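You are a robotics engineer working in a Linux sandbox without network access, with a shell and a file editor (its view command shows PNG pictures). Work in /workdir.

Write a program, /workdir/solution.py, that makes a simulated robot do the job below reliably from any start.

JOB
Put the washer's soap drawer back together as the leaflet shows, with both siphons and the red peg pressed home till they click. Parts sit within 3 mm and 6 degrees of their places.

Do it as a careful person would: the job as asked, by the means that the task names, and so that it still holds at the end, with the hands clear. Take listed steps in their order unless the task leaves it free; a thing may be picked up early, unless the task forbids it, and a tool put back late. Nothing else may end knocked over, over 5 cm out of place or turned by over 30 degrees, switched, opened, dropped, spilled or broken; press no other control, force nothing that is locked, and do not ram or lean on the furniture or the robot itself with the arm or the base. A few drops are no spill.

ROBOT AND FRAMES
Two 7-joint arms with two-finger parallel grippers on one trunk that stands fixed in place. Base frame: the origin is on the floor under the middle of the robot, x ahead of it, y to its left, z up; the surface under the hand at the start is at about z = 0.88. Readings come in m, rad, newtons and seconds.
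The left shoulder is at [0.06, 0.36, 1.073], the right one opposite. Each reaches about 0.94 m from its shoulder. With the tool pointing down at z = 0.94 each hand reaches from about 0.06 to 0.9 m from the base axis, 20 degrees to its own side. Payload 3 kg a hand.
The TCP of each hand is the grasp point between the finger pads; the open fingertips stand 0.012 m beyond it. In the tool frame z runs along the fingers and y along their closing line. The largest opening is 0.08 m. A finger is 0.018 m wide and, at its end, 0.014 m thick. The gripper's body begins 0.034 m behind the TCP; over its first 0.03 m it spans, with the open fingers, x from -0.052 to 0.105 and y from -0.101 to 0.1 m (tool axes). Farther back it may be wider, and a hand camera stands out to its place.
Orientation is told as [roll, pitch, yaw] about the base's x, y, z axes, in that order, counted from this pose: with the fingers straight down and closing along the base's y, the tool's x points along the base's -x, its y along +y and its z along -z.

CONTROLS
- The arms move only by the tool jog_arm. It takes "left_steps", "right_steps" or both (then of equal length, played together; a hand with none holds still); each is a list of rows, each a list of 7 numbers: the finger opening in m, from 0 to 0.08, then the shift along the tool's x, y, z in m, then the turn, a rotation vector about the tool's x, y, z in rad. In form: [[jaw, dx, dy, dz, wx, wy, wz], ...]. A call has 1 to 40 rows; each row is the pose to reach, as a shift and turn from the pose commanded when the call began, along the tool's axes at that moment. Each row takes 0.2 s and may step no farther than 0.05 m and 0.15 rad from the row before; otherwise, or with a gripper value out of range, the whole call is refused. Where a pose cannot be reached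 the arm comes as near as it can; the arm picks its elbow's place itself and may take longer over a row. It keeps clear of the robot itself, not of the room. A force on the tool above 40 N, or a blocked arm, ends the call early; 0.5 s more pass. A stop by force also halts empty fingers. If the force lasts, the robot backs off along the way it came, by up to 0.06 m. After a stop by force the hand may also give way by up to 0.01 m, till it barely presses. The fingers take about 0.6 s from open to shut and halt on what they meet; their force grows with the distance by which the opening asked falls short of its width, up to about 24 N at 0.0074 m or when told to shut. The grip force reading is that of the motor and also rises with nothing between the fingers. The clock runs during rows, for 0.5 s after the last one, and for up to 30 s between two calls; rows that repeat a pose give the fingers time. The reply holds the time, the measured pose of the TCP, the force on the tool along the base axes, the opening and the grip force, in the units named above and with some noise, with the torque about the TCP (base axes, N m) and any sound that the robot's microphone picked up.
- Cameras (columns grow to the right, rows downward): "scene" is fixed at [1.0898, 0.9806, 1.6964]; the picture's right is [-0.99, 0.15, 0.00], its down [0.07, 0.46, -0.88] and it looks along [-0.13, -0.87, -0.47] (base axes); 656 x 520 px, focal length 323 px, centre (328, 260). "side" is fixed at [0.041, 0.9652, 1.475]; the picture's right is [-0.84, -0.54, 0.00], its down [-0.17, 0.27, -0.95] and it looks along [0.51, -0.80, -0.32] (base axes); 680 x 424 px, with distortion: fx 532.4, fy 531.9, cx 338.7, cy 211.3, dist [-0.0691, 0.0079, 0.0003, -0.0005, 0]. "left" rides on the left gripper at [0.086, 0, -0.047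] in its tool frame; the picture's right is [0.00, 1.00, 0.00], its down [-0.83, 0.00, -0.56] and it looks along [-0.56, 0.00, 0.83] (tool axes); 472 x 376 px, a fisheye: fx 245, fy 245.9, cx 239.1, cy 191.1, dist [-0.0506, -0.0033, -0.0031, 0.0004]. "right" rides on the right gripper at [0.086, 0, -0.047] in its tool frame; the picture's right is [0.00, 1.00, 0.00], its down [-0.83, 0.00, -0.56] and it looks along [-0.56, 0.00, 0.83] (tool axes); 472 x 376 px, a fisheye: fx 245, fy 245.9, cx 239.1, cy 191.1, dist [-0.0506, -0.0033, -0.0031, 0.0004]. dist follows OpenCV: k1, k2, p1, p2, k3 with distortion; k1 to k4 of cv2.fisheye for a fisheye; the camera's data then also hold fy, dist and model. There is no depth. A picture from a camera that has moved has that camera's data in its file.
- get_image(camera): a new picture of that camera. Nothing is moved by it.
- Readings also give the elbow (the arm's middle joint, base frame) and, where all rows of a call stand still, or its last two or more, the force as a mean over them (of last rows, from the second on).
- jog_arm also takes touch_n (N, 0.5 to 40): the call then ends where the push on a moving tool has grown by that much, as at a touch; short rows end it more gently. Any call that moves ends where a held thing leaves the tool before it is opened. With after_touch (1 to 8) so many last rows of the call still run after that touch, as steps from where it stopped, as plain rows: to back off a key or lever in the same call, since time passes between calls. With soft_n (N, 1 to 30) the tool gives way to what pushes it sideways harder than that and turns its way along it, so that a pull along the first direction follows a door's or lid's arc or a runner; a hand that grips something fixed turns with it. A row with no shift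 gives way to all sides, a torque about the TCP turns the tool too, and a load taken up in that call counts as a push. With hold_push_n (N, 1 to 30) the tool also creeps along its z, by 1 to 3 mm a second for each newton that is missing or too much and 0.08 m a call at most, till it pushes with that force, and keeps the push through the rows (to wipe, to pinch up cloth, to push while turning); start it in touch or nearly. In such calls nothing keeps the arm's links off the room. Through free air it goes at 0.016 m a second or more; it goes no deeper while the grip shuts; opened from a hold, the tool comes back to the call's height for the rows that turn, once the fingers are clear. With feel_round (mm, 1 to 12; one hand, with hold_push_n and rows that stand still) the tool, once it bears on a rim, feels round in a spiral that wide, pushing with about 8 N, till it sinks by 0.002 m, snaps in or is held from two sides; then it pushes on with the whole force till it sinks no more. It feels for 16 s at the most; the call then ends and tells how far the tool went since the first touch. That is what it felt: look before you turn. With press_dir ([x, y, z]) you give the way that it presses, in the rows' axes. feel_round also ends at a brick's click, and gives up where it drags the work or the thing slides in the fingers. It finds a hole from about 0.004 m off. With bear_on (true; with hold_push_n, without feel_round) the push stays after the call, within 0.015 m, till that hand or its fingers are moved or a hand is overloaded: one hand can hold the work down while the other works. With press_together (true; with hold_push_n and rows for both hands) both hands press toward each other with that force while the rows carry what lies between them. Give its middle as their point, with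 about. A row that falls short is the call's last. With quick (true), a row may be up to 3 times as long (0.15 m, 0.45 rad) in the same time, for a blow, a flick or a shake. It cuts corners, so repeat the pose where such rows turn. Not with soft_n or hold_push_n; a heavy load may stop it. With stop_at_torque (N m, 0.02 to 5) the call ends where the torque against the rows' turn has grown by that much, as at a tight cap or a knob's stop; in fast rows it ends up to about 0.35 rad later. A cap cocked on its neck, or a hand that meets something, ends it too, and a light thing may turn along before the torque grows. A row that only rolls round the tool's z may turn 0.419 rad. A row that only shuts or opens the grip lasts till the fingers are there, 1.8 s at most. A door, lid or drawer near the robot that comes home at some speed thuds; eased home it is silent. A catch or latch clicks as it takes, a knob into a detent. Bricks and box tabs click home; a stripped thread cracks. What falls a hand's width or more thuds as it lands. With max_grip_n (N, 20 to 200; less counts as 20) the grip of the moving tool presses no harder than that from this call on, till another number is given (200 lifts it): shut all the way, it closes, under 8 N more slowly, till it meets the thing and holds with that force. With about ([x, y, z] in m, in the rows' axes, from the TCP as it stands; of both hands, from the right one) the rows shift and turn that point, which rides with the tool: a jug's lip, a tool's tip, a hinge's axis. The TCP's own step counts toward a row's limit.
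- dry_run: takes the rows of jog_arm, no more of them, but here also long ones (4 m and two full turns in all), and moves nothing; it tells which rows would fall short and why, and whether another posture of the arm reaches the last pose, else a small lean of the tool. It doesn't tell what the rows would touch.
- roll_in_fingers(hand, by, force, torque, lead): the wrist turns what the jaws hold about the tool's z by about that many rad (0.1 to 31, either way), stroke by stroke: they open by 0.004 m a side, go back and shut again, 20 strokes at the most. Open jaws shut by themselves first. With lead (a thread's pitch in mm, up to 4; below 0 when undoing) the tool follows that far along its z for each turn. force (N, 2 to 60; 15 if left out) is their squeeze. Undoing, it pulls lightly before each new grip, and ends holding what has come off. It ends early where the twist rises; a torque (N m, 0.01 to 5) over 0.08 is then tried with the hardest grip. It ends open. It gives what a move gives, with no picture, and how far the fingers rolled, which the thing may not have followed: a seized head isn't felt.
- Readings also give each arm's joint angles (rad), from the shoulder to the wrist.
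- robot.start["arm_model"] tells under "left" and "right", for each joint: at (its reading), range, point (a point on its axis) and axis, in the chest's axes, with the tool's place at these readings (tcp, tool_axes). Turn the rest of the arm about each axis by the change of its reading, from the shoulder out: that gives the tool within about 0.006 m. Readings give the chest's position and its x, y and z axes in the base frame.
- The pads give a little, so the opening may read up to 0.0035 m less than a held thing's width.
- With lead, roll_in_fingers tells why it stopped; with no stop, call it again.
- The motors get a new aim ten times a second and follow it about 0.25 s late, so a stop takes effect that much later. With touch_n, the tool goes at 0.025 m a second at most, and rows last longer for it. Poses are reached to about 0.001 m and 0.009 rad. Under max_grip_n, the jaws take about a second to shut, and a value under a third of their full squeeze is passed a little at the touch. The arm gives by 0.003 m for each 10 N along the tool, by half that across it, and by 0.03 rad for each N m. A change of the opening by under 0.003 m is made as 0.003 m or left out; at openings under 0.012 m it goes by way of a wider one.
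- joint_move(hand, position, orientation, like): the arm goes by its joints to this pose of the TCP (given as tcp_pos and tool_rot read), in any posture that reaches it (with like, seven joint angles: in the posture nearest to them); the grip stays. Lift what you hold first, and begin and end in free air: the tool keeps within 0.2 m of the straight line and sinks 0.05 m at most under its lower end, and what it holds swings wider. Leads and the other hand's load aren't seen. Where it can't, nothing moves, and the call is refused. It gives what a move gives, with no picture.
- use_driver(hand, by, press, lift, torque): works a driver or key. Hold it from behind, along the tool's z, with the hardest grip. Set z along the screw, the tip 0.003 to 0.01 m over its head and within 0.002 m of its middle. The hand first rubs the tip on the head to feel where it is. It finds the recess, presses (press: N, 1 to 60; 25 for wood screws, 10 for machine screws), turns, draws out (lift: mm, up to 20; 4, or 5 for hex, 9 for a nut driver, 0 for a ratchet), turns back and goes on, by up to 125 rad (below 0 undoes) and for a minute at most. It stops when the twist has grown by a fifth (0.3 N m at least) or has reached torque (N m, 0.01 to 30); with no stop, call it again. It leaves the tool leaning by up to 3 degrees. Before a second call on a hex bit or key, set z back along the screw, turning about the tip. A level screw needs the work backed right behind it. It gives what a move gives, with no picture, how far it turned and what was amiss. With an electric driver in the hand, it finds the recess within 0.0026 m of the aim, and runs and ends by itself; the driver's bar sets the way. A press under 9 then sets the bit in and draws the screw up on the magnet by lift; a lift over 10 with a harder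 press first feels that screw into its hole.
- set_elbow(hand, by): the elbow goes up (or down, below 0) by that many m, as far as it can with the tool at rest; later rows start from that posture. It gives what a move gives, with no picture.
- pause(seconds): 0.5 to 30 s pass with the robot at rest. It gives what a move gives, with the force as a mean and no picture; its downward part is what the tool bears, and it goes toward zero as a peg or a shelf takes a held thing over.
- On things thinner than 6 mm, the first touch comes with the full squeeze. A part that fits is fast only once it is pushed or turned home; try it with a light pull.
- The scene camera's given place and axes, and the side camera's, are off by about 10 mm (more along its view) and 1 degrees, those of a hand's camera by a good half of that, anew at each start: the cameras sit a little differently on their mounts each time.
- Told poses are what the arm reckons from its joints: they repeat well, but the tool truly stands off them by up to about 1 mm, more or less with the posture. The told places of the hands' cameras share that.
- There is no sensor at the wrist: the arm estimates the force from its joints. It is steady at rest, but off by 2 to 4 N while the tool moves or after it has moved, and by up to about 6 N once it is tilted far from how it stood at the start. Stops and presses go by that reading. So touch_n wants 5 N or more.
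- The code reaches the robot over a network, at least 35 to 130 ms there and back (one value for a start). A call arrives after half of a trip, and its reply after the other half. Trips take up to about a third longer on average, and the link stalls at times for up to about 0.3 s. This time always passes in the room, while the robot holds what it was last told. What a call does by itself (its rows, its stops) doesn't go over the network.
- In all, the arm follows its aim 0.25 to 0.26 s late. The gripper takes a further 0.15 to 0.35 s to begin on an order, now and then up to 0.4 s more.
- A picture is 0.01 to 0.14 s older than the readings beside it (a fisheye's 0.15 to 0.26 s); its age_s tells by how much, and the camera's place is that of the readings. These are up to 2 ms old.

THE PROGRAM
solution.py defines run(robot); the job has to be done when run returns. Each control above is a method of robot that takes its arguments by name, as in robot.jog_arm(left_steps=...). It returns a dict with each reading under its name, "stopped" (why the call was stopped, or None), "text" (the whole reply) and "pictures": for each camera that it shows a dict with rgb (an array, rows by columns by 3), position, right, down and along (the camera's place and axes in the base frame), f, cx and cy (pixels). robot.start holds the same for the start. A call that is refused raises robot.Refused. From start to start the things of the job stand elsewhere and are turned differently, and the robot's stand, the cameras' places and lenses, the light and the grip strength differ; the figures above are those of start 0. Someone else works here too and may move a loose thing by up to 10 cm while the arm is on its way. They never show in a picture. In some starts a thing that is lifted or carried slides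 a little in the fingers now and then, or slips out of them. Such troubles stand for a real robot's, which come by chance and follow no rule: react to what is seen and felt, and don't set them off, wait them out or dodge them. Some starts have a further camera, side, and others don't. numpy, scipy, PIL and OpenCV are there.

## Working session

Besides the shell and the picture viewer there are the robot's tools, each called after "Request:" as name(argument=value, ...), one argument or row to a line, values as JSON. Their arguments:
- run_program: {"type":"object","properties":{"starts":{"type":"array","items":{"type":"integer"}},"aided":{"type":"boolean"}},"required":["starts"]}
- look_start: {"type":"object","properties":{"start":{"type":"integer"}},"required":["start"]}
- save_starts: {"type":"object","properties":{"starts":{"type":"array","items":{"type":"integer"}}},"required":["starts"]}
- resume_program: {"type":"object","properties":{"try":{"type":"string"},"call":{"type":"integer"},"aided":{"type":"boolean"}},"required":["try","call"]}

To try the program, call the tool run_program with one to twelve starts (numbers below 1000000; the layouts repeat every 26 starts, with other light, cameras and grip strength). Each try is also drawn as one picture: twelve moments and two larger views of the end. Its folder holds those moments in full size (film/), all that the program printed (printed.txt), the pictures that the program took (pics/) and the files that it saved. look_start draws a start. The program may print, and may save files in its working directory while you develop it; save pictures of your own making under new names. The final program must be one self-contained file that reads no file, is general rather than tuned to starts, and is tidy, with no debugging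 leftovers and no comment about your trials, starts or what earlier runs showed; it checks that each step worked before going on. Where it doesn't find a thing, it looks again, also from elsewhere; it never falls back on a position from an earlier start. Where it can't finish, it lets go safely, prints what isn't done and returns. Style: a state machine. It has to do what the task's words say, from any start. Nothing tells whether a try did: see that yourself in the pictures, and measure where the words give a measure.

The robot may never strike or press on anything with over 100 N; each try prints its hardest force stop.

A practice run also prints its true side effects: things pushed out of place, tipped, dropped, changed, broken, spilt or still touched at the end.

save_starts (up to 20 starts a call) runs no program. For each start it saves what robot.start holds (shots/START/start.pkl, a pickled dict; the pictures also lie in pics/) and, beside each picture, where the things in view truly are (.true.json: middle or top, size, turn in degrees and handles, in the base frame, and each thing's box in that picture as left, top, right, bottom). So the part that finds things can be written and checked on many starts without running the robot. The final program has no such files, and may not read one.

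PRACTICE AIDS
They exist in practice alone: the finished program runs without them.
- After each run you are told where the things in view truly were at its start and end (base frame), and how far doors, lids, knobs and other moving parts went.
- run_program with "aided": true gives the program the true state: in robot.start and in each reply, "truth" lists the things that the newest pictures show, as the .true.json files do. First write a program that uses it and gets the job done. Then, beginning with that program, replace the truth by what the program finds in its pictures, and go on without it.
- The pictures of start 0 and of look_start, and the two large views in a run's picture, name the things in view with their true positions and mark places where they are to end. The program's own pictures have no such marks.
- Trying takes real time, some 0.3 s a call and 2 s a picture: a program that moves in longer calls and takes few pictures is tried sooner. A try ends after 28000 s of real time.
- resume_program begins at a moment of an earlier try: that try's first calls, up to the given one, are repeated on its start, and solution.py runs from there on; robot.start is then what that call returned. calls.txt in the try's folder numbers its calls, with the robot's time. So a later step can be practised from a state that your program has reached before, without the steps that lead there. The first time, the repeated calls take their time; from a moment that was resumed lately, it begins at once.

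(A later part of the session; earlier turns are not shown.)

```bash
cd /workdir && cat src/f_rig.py src/g_scene.py
```

```text
# ---------------------------------------------------------------------------
# The robot's controls
# ---------------------------------------------------------------------------

class Setback(Exception):
    """A step did not go as planned; the job looks at things anew and tries again."""


class Refusal(Setback):
    pass


class Rig:
    """Moves and pictures in terms of poses.

    mount corrects where each camera sits on its hand. drift corrects where a hand truly is, as its
    last picture of the drawer showed; it holds until the arm next goes elsewhere.
    """

    SQUEEZE = 26

    def __init__(self, robot):
        self.robot, self.reply = robot, robot.start
        self.arms = {hand: Arm(robot.start, hand) for hand in HANDS}
        self.order = {hand: WIDE_OPEN for hand in HANDS}
        self.mount = {hand: np.eye(4) for hand in HANDS}
        self.drift = {hand: np.eye(4) for hand in HANDS}
        self.sounds = ""

    def told(self, hand):
        axes = Rotation.from_euler("xyz", self.reply[hand + "_tool_rot"]).as_matrix() @ TOOL_DOWN
        return pose(self.reply[hand + "_tcp_pos"], axes)

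    def tool(self, hand):
        return self.drift[hand] @ self.told(hand)

    def joints(self, hand):
        return np.array(self.reply[hand + "_joint angles"])

    def opening(self, hand):
        return self.reply[hand + "_gripper_width"]

    def force(self, hand):
        return np.array(self.reply[hand + "_contact_force"])

    def _call(self, control, **arguments):
        try:
            self.reply = control(**arguments)
        except self.robot.Refused as refusal:
            raise Refusal(f"the robot refused a move: {refusal}")
        self.sounds += str(self.reply.get("heard") or "")
        return self.reply["stopped"]

    def rows(self, hand, steps, **options):
        """Runs rows of shifts and turns along the tool's axes. Returns why they stopped, if they did."""
        rows = [[float(self.order[hand])] + [float(value) for value in step] for step in steps]
        return self._call(self.robot.jog_arm, **{hand + "_steps": rows}, **options)

    def line(self, hand, goal, pace, within=1.2 * MM, **options):
        """Goes straight to the goal, by pace metres a row, and makes up for a shortfall. Returns why it stopped, if it did."""
        for _ in range(4):
            whole = difference(self.tool(hand), goal)
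            count = max(1, math.ceil(size(whole[:3]) / pace), math.ceil(size(whole[3:]) / min(8 * pace, 0.12)))
            stopped = self.rows(hand, np.arange(1, min(count, 40) + 1)[:, None] / count * whole, **options)
            if stopped or self.near(hand, goal, within) or size(difference(self.tool(hand), goal)[:3]) > 0.8 * size(whole[:3]):
                break
        return stopped

    def slide(self, hand, goal, pace, within=1.2 * MM, **options):
        stopped = self.line(hand, goal, pace, within, **options)
        if stopped or not self.near(hand, goal, 4 * MM):
            raise Setback(f"the {hand} hand did not get through: {stopped or 'out of reach'}")

    def push(self, hand, way, farthest, force):
        """Pushes along a direction (base axes) in small steps, till it bears that force or has gone that far."""
        start, rest = self.tool(hand), self.force(hand)
        step = np.concatenate([way @ start[:3, :3] * MM, np.zeros(3)])
        for _ in range(25):
            bearing = (rest - self.force(hand)) @ way
            if bearing > force or (self.tool(hand) - start)[:3, 3] @ way > farthest:
                return
            if self.rows(hand, np.arange(1, np.clip((force - bearing) // 3, 1, 5) + 1)[:, None] * step):
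                return

    def near(self, hand, goal, within):
        miss = difference(self.tool(hand), goal)
        return size(miss[:3]) < within and size(miss[3:]) < 10 * within

    def grip(self, hand, opening):
        if abs(self.order[hand] - min(opening, WIDE_OPEN)) > 0.1 * MM:
            self.order[hand] = min(opening, WIDE_OPEN)
            self.rows(hand, np.zeros((1, 6)), max_grip_n=self.SQUEEZE)
            self.rest()
        return self.opening(hand)

    def rest(self):
        self._call(self.robot.pause, seconds=0.5)

    def swing(self, hand, way, goal):
        """Goes by the joints through these postures to the goal, in pieces that bend little. False if refused."""
        self.drift[hand] = np.eye(4)
        stops = []
        for a, b in zip(way, way[1:]):
            count = max(1, math.ceil(np.max(np.abs(b - a) * (1.2, 1.2, 1.2, 1.2, 1, 1, 0.4))))
            stops += [a + (b - a) * k / count for k in range(1, count + 1)]
        for q, tool in zip(stops, [*self.arms[hand].tool(np.array(stops))[:-1], goal]):
            angles = Rotation.from_matrix(tool[:3, :3] @ TOOL_DOWN).as_euler("xyz")
            try:
                stopped = self._call(self.robot.joint_move, hand=hand, position=tool[:3, 3].tolist(),
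                                     orientation=angles.tolist(), like=q.tolist())
            except Refusal:
                return False
            if stopped or not self.near(hand, tool, 6 * MM):
                raise Setback(f"the {hand} arm did not get through: {stopped or 'out of reach'}")
        return True

    def picture(self, hand):
        self.rest()
        view = View(self.robot.get_image(camera=hand)["pictures"][hand], hand)
        view.frame = self.drift[hand] @ view.told @ self.mount[hand]
        other = OTHER[hand]
        view.hides = Boxes.join([Boxes.join([fingers(self.opening(hand)), PALM]).at(self.tool(hand)),
                                 hand_boxes(self.opening(other)).at(self.tool(other)), self.arms[other].boxes(self.joints(other))])
        return view


# ---------------------------------------------------------------------------
# What is known of the bench
# ---------------------------------------------------------------------------

class Scene:
    """Where the drawer, the leaflet and the parts are, and the pictures since anything was last moved.

    unknown covers what has not been looked at yet; the hands keep out of it.
    """

    UNSEEN = Boxes.spanning([(250, 1500, -1500, 1500, 0, 1200)])
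    DRAWER_PLAY = np.array([1.5 * MM, 1.5 * MM, 0, 0, 0, 0.008])

    def __init__(self, rig):
        self.rig, self.parts, self.views = rig, leaflet_steps(), []
        self.bench = self.drawer = self.leaflet = self.unknown = None
        self.white, self.sure = {}, False

    def place_drawer(self, drawer, sure):
        """Notes the drawer's pose. Unless it is sure, the bench may yet lie the other way round."""
        self.bench, self.drawer, self.leaflet, self.sure = drawer, drawer, drawer @ LEAFLET_GUESS, sure
        around = Boxes.join([WORKPLACE, FURNITURE, LEAFLET.grown(30 * MM).at(LEAFLET_GUESS)])
        self.unknown = Boxes.join([around.at(drawer), None if sure else around.at(drawer @ ABOUT_TURN)])

    def settle_views(self):
        """Once the cameras are known: sets the first pictures right, and takes the colour casts and the leaflet from them."""
        for view in self.views:
            view.frame = view.told @ self.rig.mount[view.hand]
            self.register(view, np.eye(4))
        self.white = {hand: np.median([white_of(view, self.drawer) for view in self.views if view.hand == hand], 0) for hand in HANDS}
        leaflet, support = fit_leaflet(self.views, self.drawer, Boxes.join([BODY.solid, FURNITURE]).at(self.drawer))
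        if support > 0.3:
            self.leaflet, self.unknown = leaflet, WORKPLACE.at(self.bench)
        for view in self.views:
            view.set_backdrop(self.white[view.hand], self.drawer, self.furniture())

    def furniture(self):
        return Boxes.join([FURNITURE.at(self.bench), LEAFLET.at(self.leaflet)])

    def things(self, without=None):
        """Everything on the bench but that part, and but what the hands hold."""
        if self.bench is None:
            return self.UNSEEN
        resting = [part.shape.solid.at(part.pose) for part in self.parts
                   if part is not without and part.pose is not None and not part.holder]
        return Boxes.join([BODY.solid.at(self.drawer), Boxes.join([FITTINGS, BENCH]).at(self.bench), self.furniture()] + resting)

    def load(self, hand):
        return next((part for part in self.parts if part.holder == hand), None)

    def hand(self, hand):
        """The boxes of a hand and its load, in the tool's frame."""
        part = self.load(hand)
        return Boxes.join([hand_boxes(self.rig.opening(hand)), part and part.shape.solid.at(inverse(part.grasp.tools))])

    def limb(self, hand):
        return Boxes.join([self.rig.arms[hand].boxes(self.rig.joints(hand)), self.hand(hand).at(self.rig.tool(hand))])

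    def held_pose(self, part):
        return self.rig.tool(part.holder) @ inverse(part.grasp.tools)

    def goal(self, part):
        return self.drawer @ part.seat

    def holds(self, part):
        """Whether the fingers still stand as far apart as when they took the part."""
        opening = self.rig.opening(part.holder)
        return opening > max(0.4 * part.grasp.widths - 2 * MM, 1 * MM)

    def register(self, view, drift, follow=False):
        """Moves a view's frame so that it shows the drawer where that is, if it shows enough of it.

        The drawer has some play in its corner blocks; with follow, part of the mismatch is put down to that.
        """
        loads = [part.shape.solid.at(self.held_pose(part) if part.holder else part.pose)
                 for part in self.parts if part.pose is not None]

        def fitted(x, y):
            return Fit([view], BODY, drift @ self.drawer, [MM] * 3 + [0.003] * 3, view.frame, (3, 2, 1.5),
                       self.drawer @ pose((x, y, 0)), self.DRAWER_PLAY, others=Boxes.join(loads + [self.furniture()]))

        fit = fitted(0, 0)
        if fit.count > 80 and fit.support < 0.8:
            other = max((fitted(x, y) for x, y in itertools.product((-2.2 * MM, 2.2 * MM), repeat=2)), key=lambda f: f.support)
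            fit = other if other.support > fit.support + 0.05 else fit
        if fit.count > 80 and fit.support > 0.55:
            if follow and fit.count > 250 and fit.support > 0.65:
                moved = difference(self.drawer, inverse(drift) @ fit.pose) * (1, 1, 0, 0, 0, 1)
                self.move_drawer(moved * (0.8 if size(moved[:2]) + 0.1 * abs(moved[5]) > 2.2 * MM else 0.3))
            view.frame = self.drawer @ inverse(fit.pose) @ view.frame
        return fit

    def move_drawer(self, by):
        self.drawer = self.drawer @ nudge(by)
        for part in self.parts:
            if part.done:
                part.pose = self.goal(part)

    def look(self, hand, follow=True):
        """A new picture; what it shows of the drawer also tells where the hand truly is."""
        rig, view = self.rig, self.rig.picture(hand)
        self.register(view, rig.drift[hand], follow)
        rig.drift[hand] = view.frame @ inverse(view.told @ rig.mount[hand])
        view.set_backdrop(self.white[hand], self.drawer, self.furniture())
        if not any(part.holder for part in self.parts):
            self.views.append(view)
        return view

    def search_all(self):
        """Looks for every loose part, the plain colours last as they are the hardest to tell."""
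        for part in sorted(self.parts, key=lambda part: (part.kind.colour == "grey", part.kind.colour == "black")):
            if not part.done:
                self.search(part)

    def search(self, part):
        """Looks for a resting part in the pictures at hand. Returns the merit of the best find."""
        twins = [twin.shape.solid.grown(3 * MM).at(twin.pose) for twin in self.parts
                 if twin.kind is part.kind and twin is not part and twin.pose is not None]
        others = Boxes.join([self.things(part)] + twins)
        hints = [self.bench @ rack for rack in part.kind.racks] + [self.goal(part)] + [part.pose] * (part.pose is not None)
        points = coloured_spots(self.views, part.kind, self.bench, others, 4)
        if part.pose is not None:
            points.sort(key=lambda point: size(point - part.pose[:3, 3]) > 0.07)
        best, merit = None, 0
        for point in points:
            best, merit = max((best, merit), search_part(self.views, part.kind, point, others, hints), key=lambda find: find[1])
            if merit > 1.3:
                break
        part.pose, part.bore = settled(best.pose, part.kind, self.bench) if merit > 1 else None, 0.0
        if part.pose is not None:
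            self.weigh_bore(part, self.views)
        return merit

    def weigh_bore(self, part, views):
        """Turns a siphon's pose end for end where the pictures show its bore at the other end."""
        if part.kind.bored:
            part.bore += sum(bore_evidence(view, part.pose, self.things(part)) for view in views)
            if part.bore < 0:
                over = pose((0, 0, 39 * MM), turn(math.pi * EX))
                part.pose, part.bore = part.pose @ over, -part.bore
                if part.holder:
                    part.grasp.tools, part.known_hold = inverse(over) @ part.grasp.tools, inverse(over) @ part.known_hold

    def confirm(self, part, view):
        """Whether the newest picture shows a resting part where it was; if so its pose is refined."""
        others = self.things(part)
        fit = fit_part([view], part.kind, part.pose, others, [1.5 * MM] * 3 + [0.03] * 3)
        if fit.count < 15:
            return True
        if fit.support + colour_share(view, part.kind, fit.pose, others) < 0.95:
            return False
        earlier = [other for other in self.views if other is not view]
        if earlier:
            earlier = telling_views(earlier, spot(part.pose, part.shape.middle), others, 2)
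            fit = fit_part([view] + earlier, part.kind, fit.pose, others, [2 * MM] * 3 + [0.05] * 3)
        part.pose = fit.pose
        self.weigh_bore(part, [view])
        return True

    def take(self, part, hand, planned):
        """Notes that the fingers have shut on a part, which brings it midway between the pads and flat to them."""
        off = difference(planned.tools, inverse(part.pose) @ self.rig.tool(hand)) * (1, 0, 1, 0, 1, 0)
        part.holder, part.grasp = hand, Grasps(planned.tools @ nudge(off), planned.widths, planned.costs)
        part.pose, part.known_hold, self.views = self.held_pose(part), part.grasp.tools, []

    def let_go(self, part):
        part.pose = self.held_pose(part)
        part.holder, self.views = None, []

    def lose(self, part):
        """Notes that a part has slipped out of the fingers; it is expected right below them."""
        self.let_go(part)
        part.pose = raised(part.pose, BOARD_TOP - apply(part.pose, part.shape.points)[:, 2].min())

    def find_at_seat(self, part):
        """Whether the pictures show the part in its guide, home or standing proud; if so its pose is noted."""
        others = self.things(part)
        fits = [fit_part(self.views, part.kind, raised(self.goal(part), height), others, (2 * MM,) * 3 + (0.04,) * 3, reach=4)
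                for height in np.arange(0, part.entry + 4 * MM, 4 * MM)]
        merits = [max(self.merit(part, fit, self.views, others), (fit.support + 0.42) * (part.kind.colour == "grey"))
                  + 0.05 * (self.proud(part, fit.pose) < 2 * MM) for fit in fits]
        if max(merits) > 1.05:
            part.pose = fits[np.argmax(merits)].pose
        return max(merits) > 1.05 and self.proud(part, part.pose) < np.inf

    def proud(self, part, t):
        """How high a part at that pose stands above its seat; inf if it is not in its guide."""
        goal, middle = self.goal(part), part.shape.middle
        offset = spot(t, middle) - spot(goal, middle)
        guided = size(offset[:2]) < 3 * MM + 0.15 * abs(offset[2]) and apart(t, goal, part.kind)[1] < 5 * DEG + 15 * abs(offset[2])
        return offset[2] if guided and offset[2] < part.entry - 2 * MM else np.inf

    @staticmethod
    def merit(part, fit, views, others):
        return fit.support + np.mean([colour_share(view, part.kind, fit.pose, others) for view in views])

    def measure_hold(self, part, views):
        """Fits the part in the fingers, where it may have slid or turned. Returns the fit's merit.

        A single picture tells little about depth, so it has to speak clearly for a change from the known hold.
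        """
        tool, others = self.rig.tool(part.holder), self.things(part)
        guess, alone = tool @ inverse(part.known_hold), len(views) == 1
        tight, loose = (0.7 * MM, 0.5 * MM, 0.7 * MM, 0.008, 0.015, 0.008), (4 * MM, 0.6 * MM, 4 * MM, 0.012, 0.12, 0.012)
        fits = [fit_part(views, part.kind, guess, others, spread, tool, reach=6) for spread in (tight, loose)]
        if fits[0].count < 15:
            return 1.0
        if max(fit.support for fit in fits) < 0.75:
            rng = np.random.default_rng(0)
            slides = rng.normal(size=(3000, 6)) * (6 * MM, 0, 7 * MM, 0, 0.25, 0)
            slides[::2, 4] *= 3.5
            poses = tool @ nudge(slides) @ inverse(tool) @ guess
            scores = Silhouette(views, part.kind, spot(guess, part.shape.middle), others).score(poses)
            scores -= 0.03 * np.abs(slides[:, 4]) * abs(scores.max())
            picks = np.concatenate([np.argsort(-scores)[:4], unlike(poses, scores, part.kind, 3)[1:]])
            fits += [fit_part(views, part.kind, slid, others, loose, tool, reach=6) for slid in poses[picks]]
        merits = np.array([self.merit(part, fit, views, others) - 0.1 * apart(fit.pose, guess, part.kind)[1] for fit in fits])
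        merits[2:] -= 0.05
        merits[0] += 0.1 if alone else -0.03
        if merits.max() > 0.9:
            part.grasp.tools = inverse(fits[merits.argmax()].pose) @ tool
            if not alone:
                part.known_hold = part.grasp.tools
        part.pose = self.held_pose(part)
        if not alone or merits.argmax() == 0:
            self.weigh_bore(part, views)
        return merits.max()
```

```bash
cd /workdir && cat src/h_plan.py src/i_move.py
```

```text
# ---------------------------------------------------------------------------
# Planning: grasps, passes from hand to hand, and places to look from
# ---------------------------------------------------------------------------

APPROACH, LIFT, ABOVE_HOVER, SPARE = 55 * MM, 60 * MM, 35 * MM, 4 * MM
PASS_COST, FETCH_COST = 2.0, 8.0
Stance = namedtuple("Stance", "cost hand tool joints grasp spare lift", defaults=(None, None, LIFT))


def least_gap(boxes, lines, fixed, need):
    """The least gap of the boxes along lines of poses (n, steps, 4, 4); it stops looking where that is under `need`."""
    gaps = np.full(len(lines), 0.012)
    frames = np.broadcast_to(boxes.frames, (len(lines),) + boxes.frames.shape[-3:])
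    for k in range(lines.shape[1]):
        some = gaps >= need
        gaps[some] = np.minimum(gaps[some], Boxes(frames[some], boxes.halves).at(lines[some, k]).gap(fixed, 0.012))
    return gaps


def crowding(gaps, need):
    return np.where(gaps >= need, np.maximum(1 - gaps / (6 * MM), 0), np.inf)


def lean(tools):
    return 1 + tools[..., 2, 2]


class Planner:
    def __init__(self, rig, scene):
        self.rig, self.scene = rig, scene
        self.rng = np.random.default_rng(0)
        self.parked = {hand: Boxes.join([]) for hand in HANDS}
        self.partners = {}

    def postures(self, hand, lines, fixed):
        """For lines of poses, the best posture to begin each in, and its cost (inf where there is none)."""
        if not len(lines):
            return np.zeros((0, 7)), np.zeros(0)
        arm, count = self.rig.arms[hand], int(np.clip(1500 // len(lines), 4, 30))
        starts, ok = arm.postures_for(lines[:, 0], count)
        costs = np.full(ok.shape, np.inf)
        if ok.any():
            path, through = arm.follow(lines[np.nonzero(ok)[0]], starts[ok])
            gaps = np.full(len(path), -1.0)
            gaps[through] = Space(arm, None, fixed).limb_gap(path[through][:, [0, len(lines[0]) // 2, -1]]).min(1, initial=1)
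            costs[ok] = 0.25 * arm.strain(path).max(1) + crowding(gaps / 3, MM / 3)
        best = (costs + 0.02 * size(starts - self.rig.joints(hand))).argmin(1)
        return starts[np.arange(len(lines)), best], costs[np.arange(len(lines)), best]

    def stances(self, hand, lines, costs, fixed, grasps=None, spares=None, most=900):
        """The cheapest lines that the arm can follow, as stances with their index."""
        some = np.argsort(costs)[:min(most, np.isfinite(costs).sum())]
        joints, effort = self.postures(hand, lines[some], fixed)
        found = [(Stance(costs[k] + e, hand, lines[k, 0], q, grasps and grasps[k], None if spares is None else spares[k]), k)
                 for k, q, e in zip(some, joints, effort) if np.isfinite(e)]
        return sorted(found, key=lambda pair: pair[0].cost)

    def _round_about(self, part, hand):
        return Boxes.join([self.scene.things(part), self.parked[OTHER[hand]]])

    @staticmethod
    def spun(kind, grasps):
        """Each grasp in each of the part's like turns, and which grasp each of these came from."""
        spin, index = np.divmod(np.arange(len(kind.spins) * len(grasps.costs)), len(grasps.costs))
        return Grasps(kind.spins[spin] @ grasps.tools[index], grasps.widths[index], grasps.costs[index]), index

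    def picks(self, part, approach, lift):
        """Ways to take a resting part, with the index of their grasp."""
        grasps, index = self.spun(part.kind, part.kind.grasps)
        keep = lean(part.pose @ grasps.tools) < 1.02
        grasps, index, things = grasps[keep], index[keep], self.scene.things(part)
        tools = part.pose @ grasps.tools
        lines = np.stack([backed(tools, share * approach) for share in (1, 0.55, 0.22, 0)]
                         + [raised(tools, share * lift) for share in (0.33, 0.67, 1)], 1)
        costs, spares = np.full(len(tools), np.inf), np.zeros(len(tools))
        for spare, extra in ((2.5 * MM, 1.0), (4.5 * MM, 0.4), (8 * MM, 0.0)):
            some = np.nonzero(np.isfinite(costs) | (extra == 1.0))[0]
            gaps = least_gap(grasps[some].hands(spare), lines[some][:, [3, 2, 1, 0, 4, 5, 6]], things, 0.7 * MM)
            trial = crowding(gaps, 0.7 * MM) + extra
            better = some[trial < costs[some]]
            costs[better], spares[better] = trial[trial < costs[some]], spare
        costs += grasps.costs + 0.8 * lean(tools)
        found = [(stance._replace(lift=lift), index[k]) for hand in HANDS
                 for stance, k in self.stances(hand, lines[:, [0, 1, 3, 5, 6]], costs, self._round_about(part, hand), grasps, spares)]
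        return sorted(found, key=lambda pair: pair[0].cost)

    def placings(self, part, grasps, hands):
        """Ways to bring a part to its seat with these grasps, with the index of their grasp."""
        grasps, index = self.spun(part.kind, grasps)
        tools = self.scene.goal(part) @ grasps.tools
        keep = (lean(tools) < 0.6) & (grasps.costs < UNSURE)
        grasps, index, tools = grasps[keep], index[keep], tools[keep]
        heights = np.linspace(part.hover + ABOVE_HOVER, part.release, 6)
        lines = np.stack([raised(tools, up) for up in heights] + [backed(raised(tools, part.release), back)
                                                                  for back in (15 * MM, 30 * MM, APPROACH)], 1)
        gaps = least_gap(grasps.hands(SPARE), lines[:, [5, 4, 6, 3, 7, 2, 8, 1, 0]], self.scene.things(part), 0.7 * MM)
        costs = crowding(gaps, 0.7 * MM) + grasps.costs + 2.5 * lean(tools)
        return [(stance, index[k]) for hand in hands
                for stance, k in self.stances(hand, lines[:, [0, 2, 4, 5, 8]], costs, self._round_about(part, hand), grasps)]

    def pairings(self, kind, held, grasps):
        """The cost of each of these grasps (as spun) for a second hand, while the first one holds the part."""
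        fixed = Boxes.join([held.hands(SPARE).at(backed(held.tools, back)) for back in (0, 20 * MM)] + [held.hands(0).at(held.tools)])
        costs = np.full(len(grasps.costs), np.inf)
        facing = grasps.tools[:, :3, 2] @ held.tools[:3, 2]
        bodies = [Boxes.join([PALM, LENS])]
        some = np.nonzero((facing < 0.75) & (grasps.costs < UNSURE))[0]
        lines = np.stack([backed(grasps.tools[some], back) for back in (0, 15 * MM, 35 * MM)], 1)
        wide = least_gap(bodies[0].grown(8 * MM), lines[:, :1], fixed, 0)
        some, lines, wide = some[wide >= 0], lines[wide >= 0], wide[wide >= 0]
        gaps = np.minimum(least_gap(grasps[some].hands(6 * MM), lines, fixed, 2.5 * MM),
                          least_gap(grasps[some].hands(-MM), lines[:, :1], fixed, 2.5 * MM))
        costs[some] = 1.5 * crowding(gaps, 2.5 * MM) + 0.5 * crowding(wide / 2, 0) + 0.6 * np.maximum(facing[some] + 0.3, 0)
        return costs

    def onward(self, part, passes):
        """For each hand, what it costs to get from each grasp to the seat with at most so many passes."""
        kind = part.kind
        tables = {hand: np.full(len(kind.grasps.costs), np.inf) for hand in HANDS}
        for stance, k in self.placings(part, kind.grasps, HANDS):
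            tables[stance.hand][k] = min(tables[stance.hand][k], stance.cost)
        yield tables
        grasps = self.spun(kind, kind.grasps)[0]
        for _ in range(passes):
            before, tables = tables, {hand: table.copy() for hand, table in tables.items()}
            for hand in HANDS:
                table = before[OTHER[hand]].copy()
                for _ in range(6):
                    k = table.argmin()
                    if np.isinf(table[k]):
                        break
                    if (kind, k) not in self.partners:
                        self.partners[kind, k] = self.pairings(kind, kind.grasps[k], grasps).reshape(len(kind.spins), -1).min(0)
                    through = before[OTHER[hand]][k] + PASS_COST + self.partners[kind, k] + kind.grasps.costs
                    tables[hand] = np.minimum(tables[hand], through)
                    alike = size(difference(kind.grasps.tools[k], kind.grasps.tools) * (40, 40, 40, 1, 1, 1))
                    table += 1.5 * np.exp(-alike ** 2)
                    table[k] = np.inf
            yield tables

    def pick_plans(self, part):
        """Ways to take the part, the best first. Those that lead no farther than to a free place cost FETCH_COST more.

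        Where the room is tight, a shorter way in and a shorter lift will do.
        """
        picks, plans = self.picks(part, APPROACH, LIFT), []
        if len(picks) < 10 or picks[0][0].cost > UNSURE:
            picks += [(stance._replace(cost=stance.cost + 1), k) for stance, k in self.picks(part, 30 * MM, 20 * MM)]
        for passes, tables in enumerate(self.onward(part, 2) if picks else []):
            plans = sorted((stance._replace(cost=stance.cost + min(tables[stance.hand][k], FETCH_COST)) for stance, k in picks),
                           key=lambda plan: plan.cost)
            if plans[0].cost < min(stance.cost for stance, _ in picks) + (passes + 1) * PASS_COST + 1:
                break
        return plans

    def place_plans(self, part):
        held = Grasps(part.grasp.tools[None], np.array([part.grasp.widths]), np.zeros(1))
        return [stance for stance, _ in self.placings(part, held, [part.holder])]

    def pass_plans(self, part):
        """Pairs of stances, the giver's and the taker's, for passing the part to the other hand."""
        taker = OTHER[part.holder]
        grasps, index = self.spun(part.kind, part.kind.grasps)
        pairing = self.pairings(part.kind, part.grasp, grasps)
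        for tables in self.onward(part, 1):
            costs = pairing + tables[taker][index]
            for _ in range(6):
                k = costs.argmin()
                if np.isinf(costs[k]):
                    break
                yield from self._meetings(part, grasps[k])[:2]
                costs += 0.7 * np.exp(-size(difference(grasps.tools[k], grasps.tools)[:, 3:]) ** 2)
                costs[k] = np.inf

    def _meetings(self, part, grasp):
        giver, taker, things = part.holder, OTHER[part.holder], self.scene.things(part)
        count = 6000
        places = self.rng.uniform((0.36, -0.25, TABLE_TOP + 0.06), (0.68, 0.25, TABLE_TOP + 0.38), (count, 3))
        poses = pose(places, Rotation.random(count, random_state=self.rng).as_matrix())
        tools = {giver: poses @ part.grasp.tools, taker: poses @ grasp.tools}
        across = (tools["right"][:, 1, 2] - tools["left"][:, 1, 2])
        costs = 5 * (places[:, 2] - TABLE_TOP) + 6 * np.maximum(0.12 - BODY.solid.at(self.scene.drawer).distance(
            places * (1, 1, 0) + BOARD_TOP * EZ).min(1), 0) + 0.3 * (lean(tools[giver]) + lean(tools[taker])) - 0.5 * across
        costs[(across < 0.3) | (np.maximum(lean(tools[giver]), lean(tools[taker])) > 1.35)] = np.inf
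        lines = {giver: np.stack([tools[giver], backed(tools[giver], APPROACH)], 1),
                 taker: np.stack([backed(tools[taker], APPROACH), tools[taker]], 1)}
        for hand in HANDS:
            some = np.isfinite(costs)
            costs[some] += crowding(least_gap(hand_boxes(0.05).grown(6 * MM), lines[hand][some], things, 6 * MM), 6 * MM)
        takers = {k: stance for stance, k in self.stances(taker, lines[taker], costs, things, most=400)}
        costs = np.array([takers[k].cost if k in takers else np.inf for k in range(count)])
        pairs = []
        for stance, k in self.stances(giver, lines[giver], costs, things)[:20]:
            giving, taking = [self.rig.arms[s.hand].boxes(s.joints) for s in (stance, takers[k])]
            if giving.gap(taking, 0.06) > 0.04:
                pairs.append((stance, takers[k]._replace(grasp=grasp, spare=6 * MM)))
        return pairs

    def press_plans(self, part):
        """Stances from which the shut fingertips come down on top of a part that stands in its seat."""
        top = self.scene.goal(part) @ pose(part.shape.points[:, 2].max() * EZ)
        leans = pose(axes=turn(np.array([0, 0.25, -0.25])[:, None] * EY) @ TOOL_DOWN)
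        tools = backed((top @ spins(24)[:, None] @ leans).reshape(-1, 4, 4), 12 * MM)
        lines = np.stack([raised(tools, up) for up in (APPROACH, 30 * MM, 12 * MM, 0)], 1)
        costs = crowding(least_gap(hand_boxes(0), lines, self.scene.things(part), MM), MM) + 20 * lean(tools)
        return sorted((stance._replace(cost=stance.cost + 0.1 * size(stance.joints - self.rig.joints(hand))) for hand in HANDS
                       for stance, _ in self.stances(hand, lines, costs, self._round_about(part, hand))), key=lambda stance: stance.cost)

    def put_down_plans(self, part):
        """Stances over free places on the table; from there the hand goes straight down."""
        hand, count, things = part.holder, 1500, self.scene.things(part)
        axes = turn(self.rng.normal(size=(count, 3)) * (0.3, 0.3, 0)) @ turn(self.rng.uniform(-3.2, 3.2, (count, 1)) * EZ) @ TOOL_DOWN
        tools = pose(self.rng.uniform((0.36, -0.35, 0), (0.85, 0.35, 0), (count, 3)), axes)
        tools[:, 2, 3] = TABLE_TOP + 2 * MM - self.scene.hand(hand).at(tools).corners()[..., 2].min(1)
        fall = apply(tools @ inverse(part.grasp.tools), part.shape.points)[..., 2].min(1) - TABLE_TOP
        upright = Boxes(*[array[things.corners().reshape(-1, 8, 3)[..., 2].max(1) > TABLE_TOP + 4 * MM]
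                          for array in (things.frames, things.halves)])
        room = upright.distance(tools[:, :3, 3]).min(1)
        lines = np.stack([raised(tools, LIFT), raised(tools, 30 * MM), tools], 1)
        costs = (crowding(least_gap(self.scene.hand(hand), lines, upright, 8 * MM), 8 * MM) + 60 * fall + lean(tools)
                 + 25 * np.maximum(0.11 - room, 0) + 2 * size(tools[:, :2, 3] - (0.5, 0)))
        return [stance for stance, _ in self.stances(hand, lines, costs, self._round_about(part, hand), most=100)]

    def watch_plans(self, part):
        """Stances from which the free hand's camera sees the part over its seat, across the view of the holding hand's."""
        holder, scene, rig = part.holder, self.scene, self.rig
        tool, limb = rig.tool(holder), scene.limb(holder)
        drop = part.release - part.hover - ABOVE_HOVER
        fixed = Boxes.join([scene.things(), scene.hand(holder).grown(10 * MM).at(backed(raised(tool, drop), APPROACH))]
                           + [limb.grown(12 * MM).at(pose(share * drop * EZ)) for share in (-0.3, 0.4, 1)])
        points = apply(raised(scene.held_pose(part), -ABOVE_HOVER / 2), part.shape.filling[:20])
        own = unit((spot(tool, CAMERA[:3, 3]) - points.mean(0)) * (1, 1, 0))

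        def merit(ways, _):
            return -2.5 * np.abs(ways @ own) - 2 * np.abs(ways[:, 2] - 0.5)

        return (self.viewpoints(OTHER[holder], points, 0.17, merit, fixed=fixed)
                or self.viewpoints(OTHER[holder], points, 0.25, merit, fixed=fixed))

    def viewpoints(self, hand, points, distance, merit, without=None, fixed=None):
        """Stances from which the camera sees the points from about that far; merit rates directions and tool poses."""
        count, aim, rng = 2500, points.mean(0), self.rng
        fixed = fixed or Boxes.join([self.scene.things(), self.scene.unknown, self.scene.limb(OTHER[hand])])
        screens = Boxes.join([self.scene.things(without), hand_boxes(self.rig.opening(OTHER[hand])).at(self.rig.tool(OTHER[hand]))])
        axes = turn(rng.normal(size=(count, 3)) * (0.45, 0.45, 0)) @ turn(rng.uniform(-3.2, 3.2, (count, 1)) * EZ) @ TOOL_DOWN
        rays = unit(rng.uniform((-0.45, -0.5, 1), (0.45, 0.1, 1), (count, 3)))
        ranges = distance * rng.uniform(0.85, 1.6, count)
        tools = pose(aim - (axes @ apply(CAMERA, rays * ranges[:, None])[..., None])[..., 0], axes)
        eyes = spot(tools, CAMERA[:3, 3])
        costs = 2 * np.abs(ranges / distance - 1) + 0.5 * lean(tools) + size(rays - (0, -0.2, 1)) - merit(unit(eyes - aim), tools)
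        costs += crowding(least_gap(self.scene.hand(hand).grown(4 * MM), tools[:, None], fixed, 9 * MM), 9 * MM)
        some = np.argsort(costs)[:min(500, np.isfinite(costs).sum())]
        toward = (eyes[some, None] - points).reshape(-1, 3)
        hidden = screens.depth(np.tile(points, (len(some), 1)), unit(toward)) < size(toward)
        return [stance for stance, _ in self.stances(hand, tools[some, None], costs[some] + 5 * hidden.reshape(
            len(some), len(points)).mean(1), fixed, most=120)]


# ---------------------------------------------------------------------------
# Taking the hands from place to place
# ---------------------------------------------------------------------------

SIDE = {"left": 1, "right": -1}
TOUCH = 8


def from_above(ways, least):
    return -4 * np.maximum(least - ways[:, 2], 0)


class Mover:
    def __init__(self, rig, scene, planner):
        self.rig, self.scene, self.planner = rig, scene, planner
        self.homes = {}
        for hand in HANDS:
            tool = pose((0.40, 0.44 * SIDE[hand], 1.3), TOOL_DOWN)
            joints = planner.postures(hand, tool[None, None], Boxes.join([]))[0][0]
            self.homes[hand] = Stance(0, hand, tool, joints)
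            planner.parked[hand] = Boxes.join([rig.arms[hand].boxes(joints), hand_boxes(WIDE_OPEN).at(tool)])

    def surroundings(self, hand):
        return Boxes.join([self.scene.things(), self.scene.unknown, self.scene.limb(OTHER[hand])])

    def go(self, stances, tries=6):
        """Takes the first of the stances that a free way leads to, and keeps high on the way. Returns it, or None."""
        for stance in stances[:tries]:
            hand, boxes = stance.hand, self.scene.hand(stance.hand)
            lowest = boxes.at(np.array([self.rig.tool(hand), stance.tool])).corners()[..., 2].min()
            floor = Boxes.spanning([(250, 1500, -1000, 1000, 0, min(lowest, BOARD_TOP + 0.09) / MM - 15)])
            way = Space(self.rig.arms[hand], boxes, Boxes.join([self.surroundings(hand), floor])).way(self.rig.joints(hand), stance.joints)
            if way is not None and self.rig.swing(hand, way, stance.tool):
                return stance
        return None

    def park(self, hand):
        if not self.rig.near(hand, self.homes[hand].tool, 0.01) and not self.go([self.homes[hand]]):
            raise Setback(f"there is no free way to park the {hand} arm")

    def withdraw(self, hand):
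        """Takes a hand that is in among things out by the straight way with the most room."""
        tool, boxes, fixed = self.rig.tool(hand), self.scene.hand(hand), self.surroundings(hand)
        if boxes.at(tool).gap(fixed) > 12 * MM:
            return
        ways = unit(np.array([EZ, EZ - tool[:3, 2], -tool[:3, 2]]))
        lines = shifted(tool, ways[:, None] * np.array([4, 10, 20, 35, 60])[:, None] * MM)
        through = self.rig.arms[hand].follow(lines, np.tile(self.rig.joints(hand), (len(ways), 1)))[1]
        gaps = boxes.at(lines).gap(fixed, 0.012)
        self.rig.line(hand, lines[np.argmax(gaps.min(1) + 0.2 * gaps.mean(1) + 0.005 * through), -1], 4 * MM, touch_n=15)

    def look_at(self, hand, points, distance, merit, without=None):
        """A picture of the points from a place that merit rates well, or None if the hand gets to none."""
        if self.go(self.planner.viewpoints(hand, points, distance, merit, without)):
            return self.scene.look(hand)
        return None

    def look_round(self, points, distance, count, liking=None, without=None):
        """Pictures of the points from different sides, by the hand that is nearer or else by the other."""
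        aim, ways = points.mean(0), []

        def merit(directions, _):
            news = np.min([size(directions - way) for way in ways] + [np.full(len(directions), 0.9)], 0)
            return 2.5 * news + from_above(directions, 0.7) + (liking(directions) if liking else 0)

        for hand in sorted(HANDS, key=lambda h: -SIDE[h] * aim[1]):
            if len(ways) < count and not self.scene.load(hand):
                self.park(OTHER[hand])
                self.rig.grip(hand, WIDE_OPEN)
                while len(ways) < count:
                    view = self.look_at(hand, points, distance, merit, without)
                    if view is None:
                        break
                    ways.append(unit(view.eye - aim))
```

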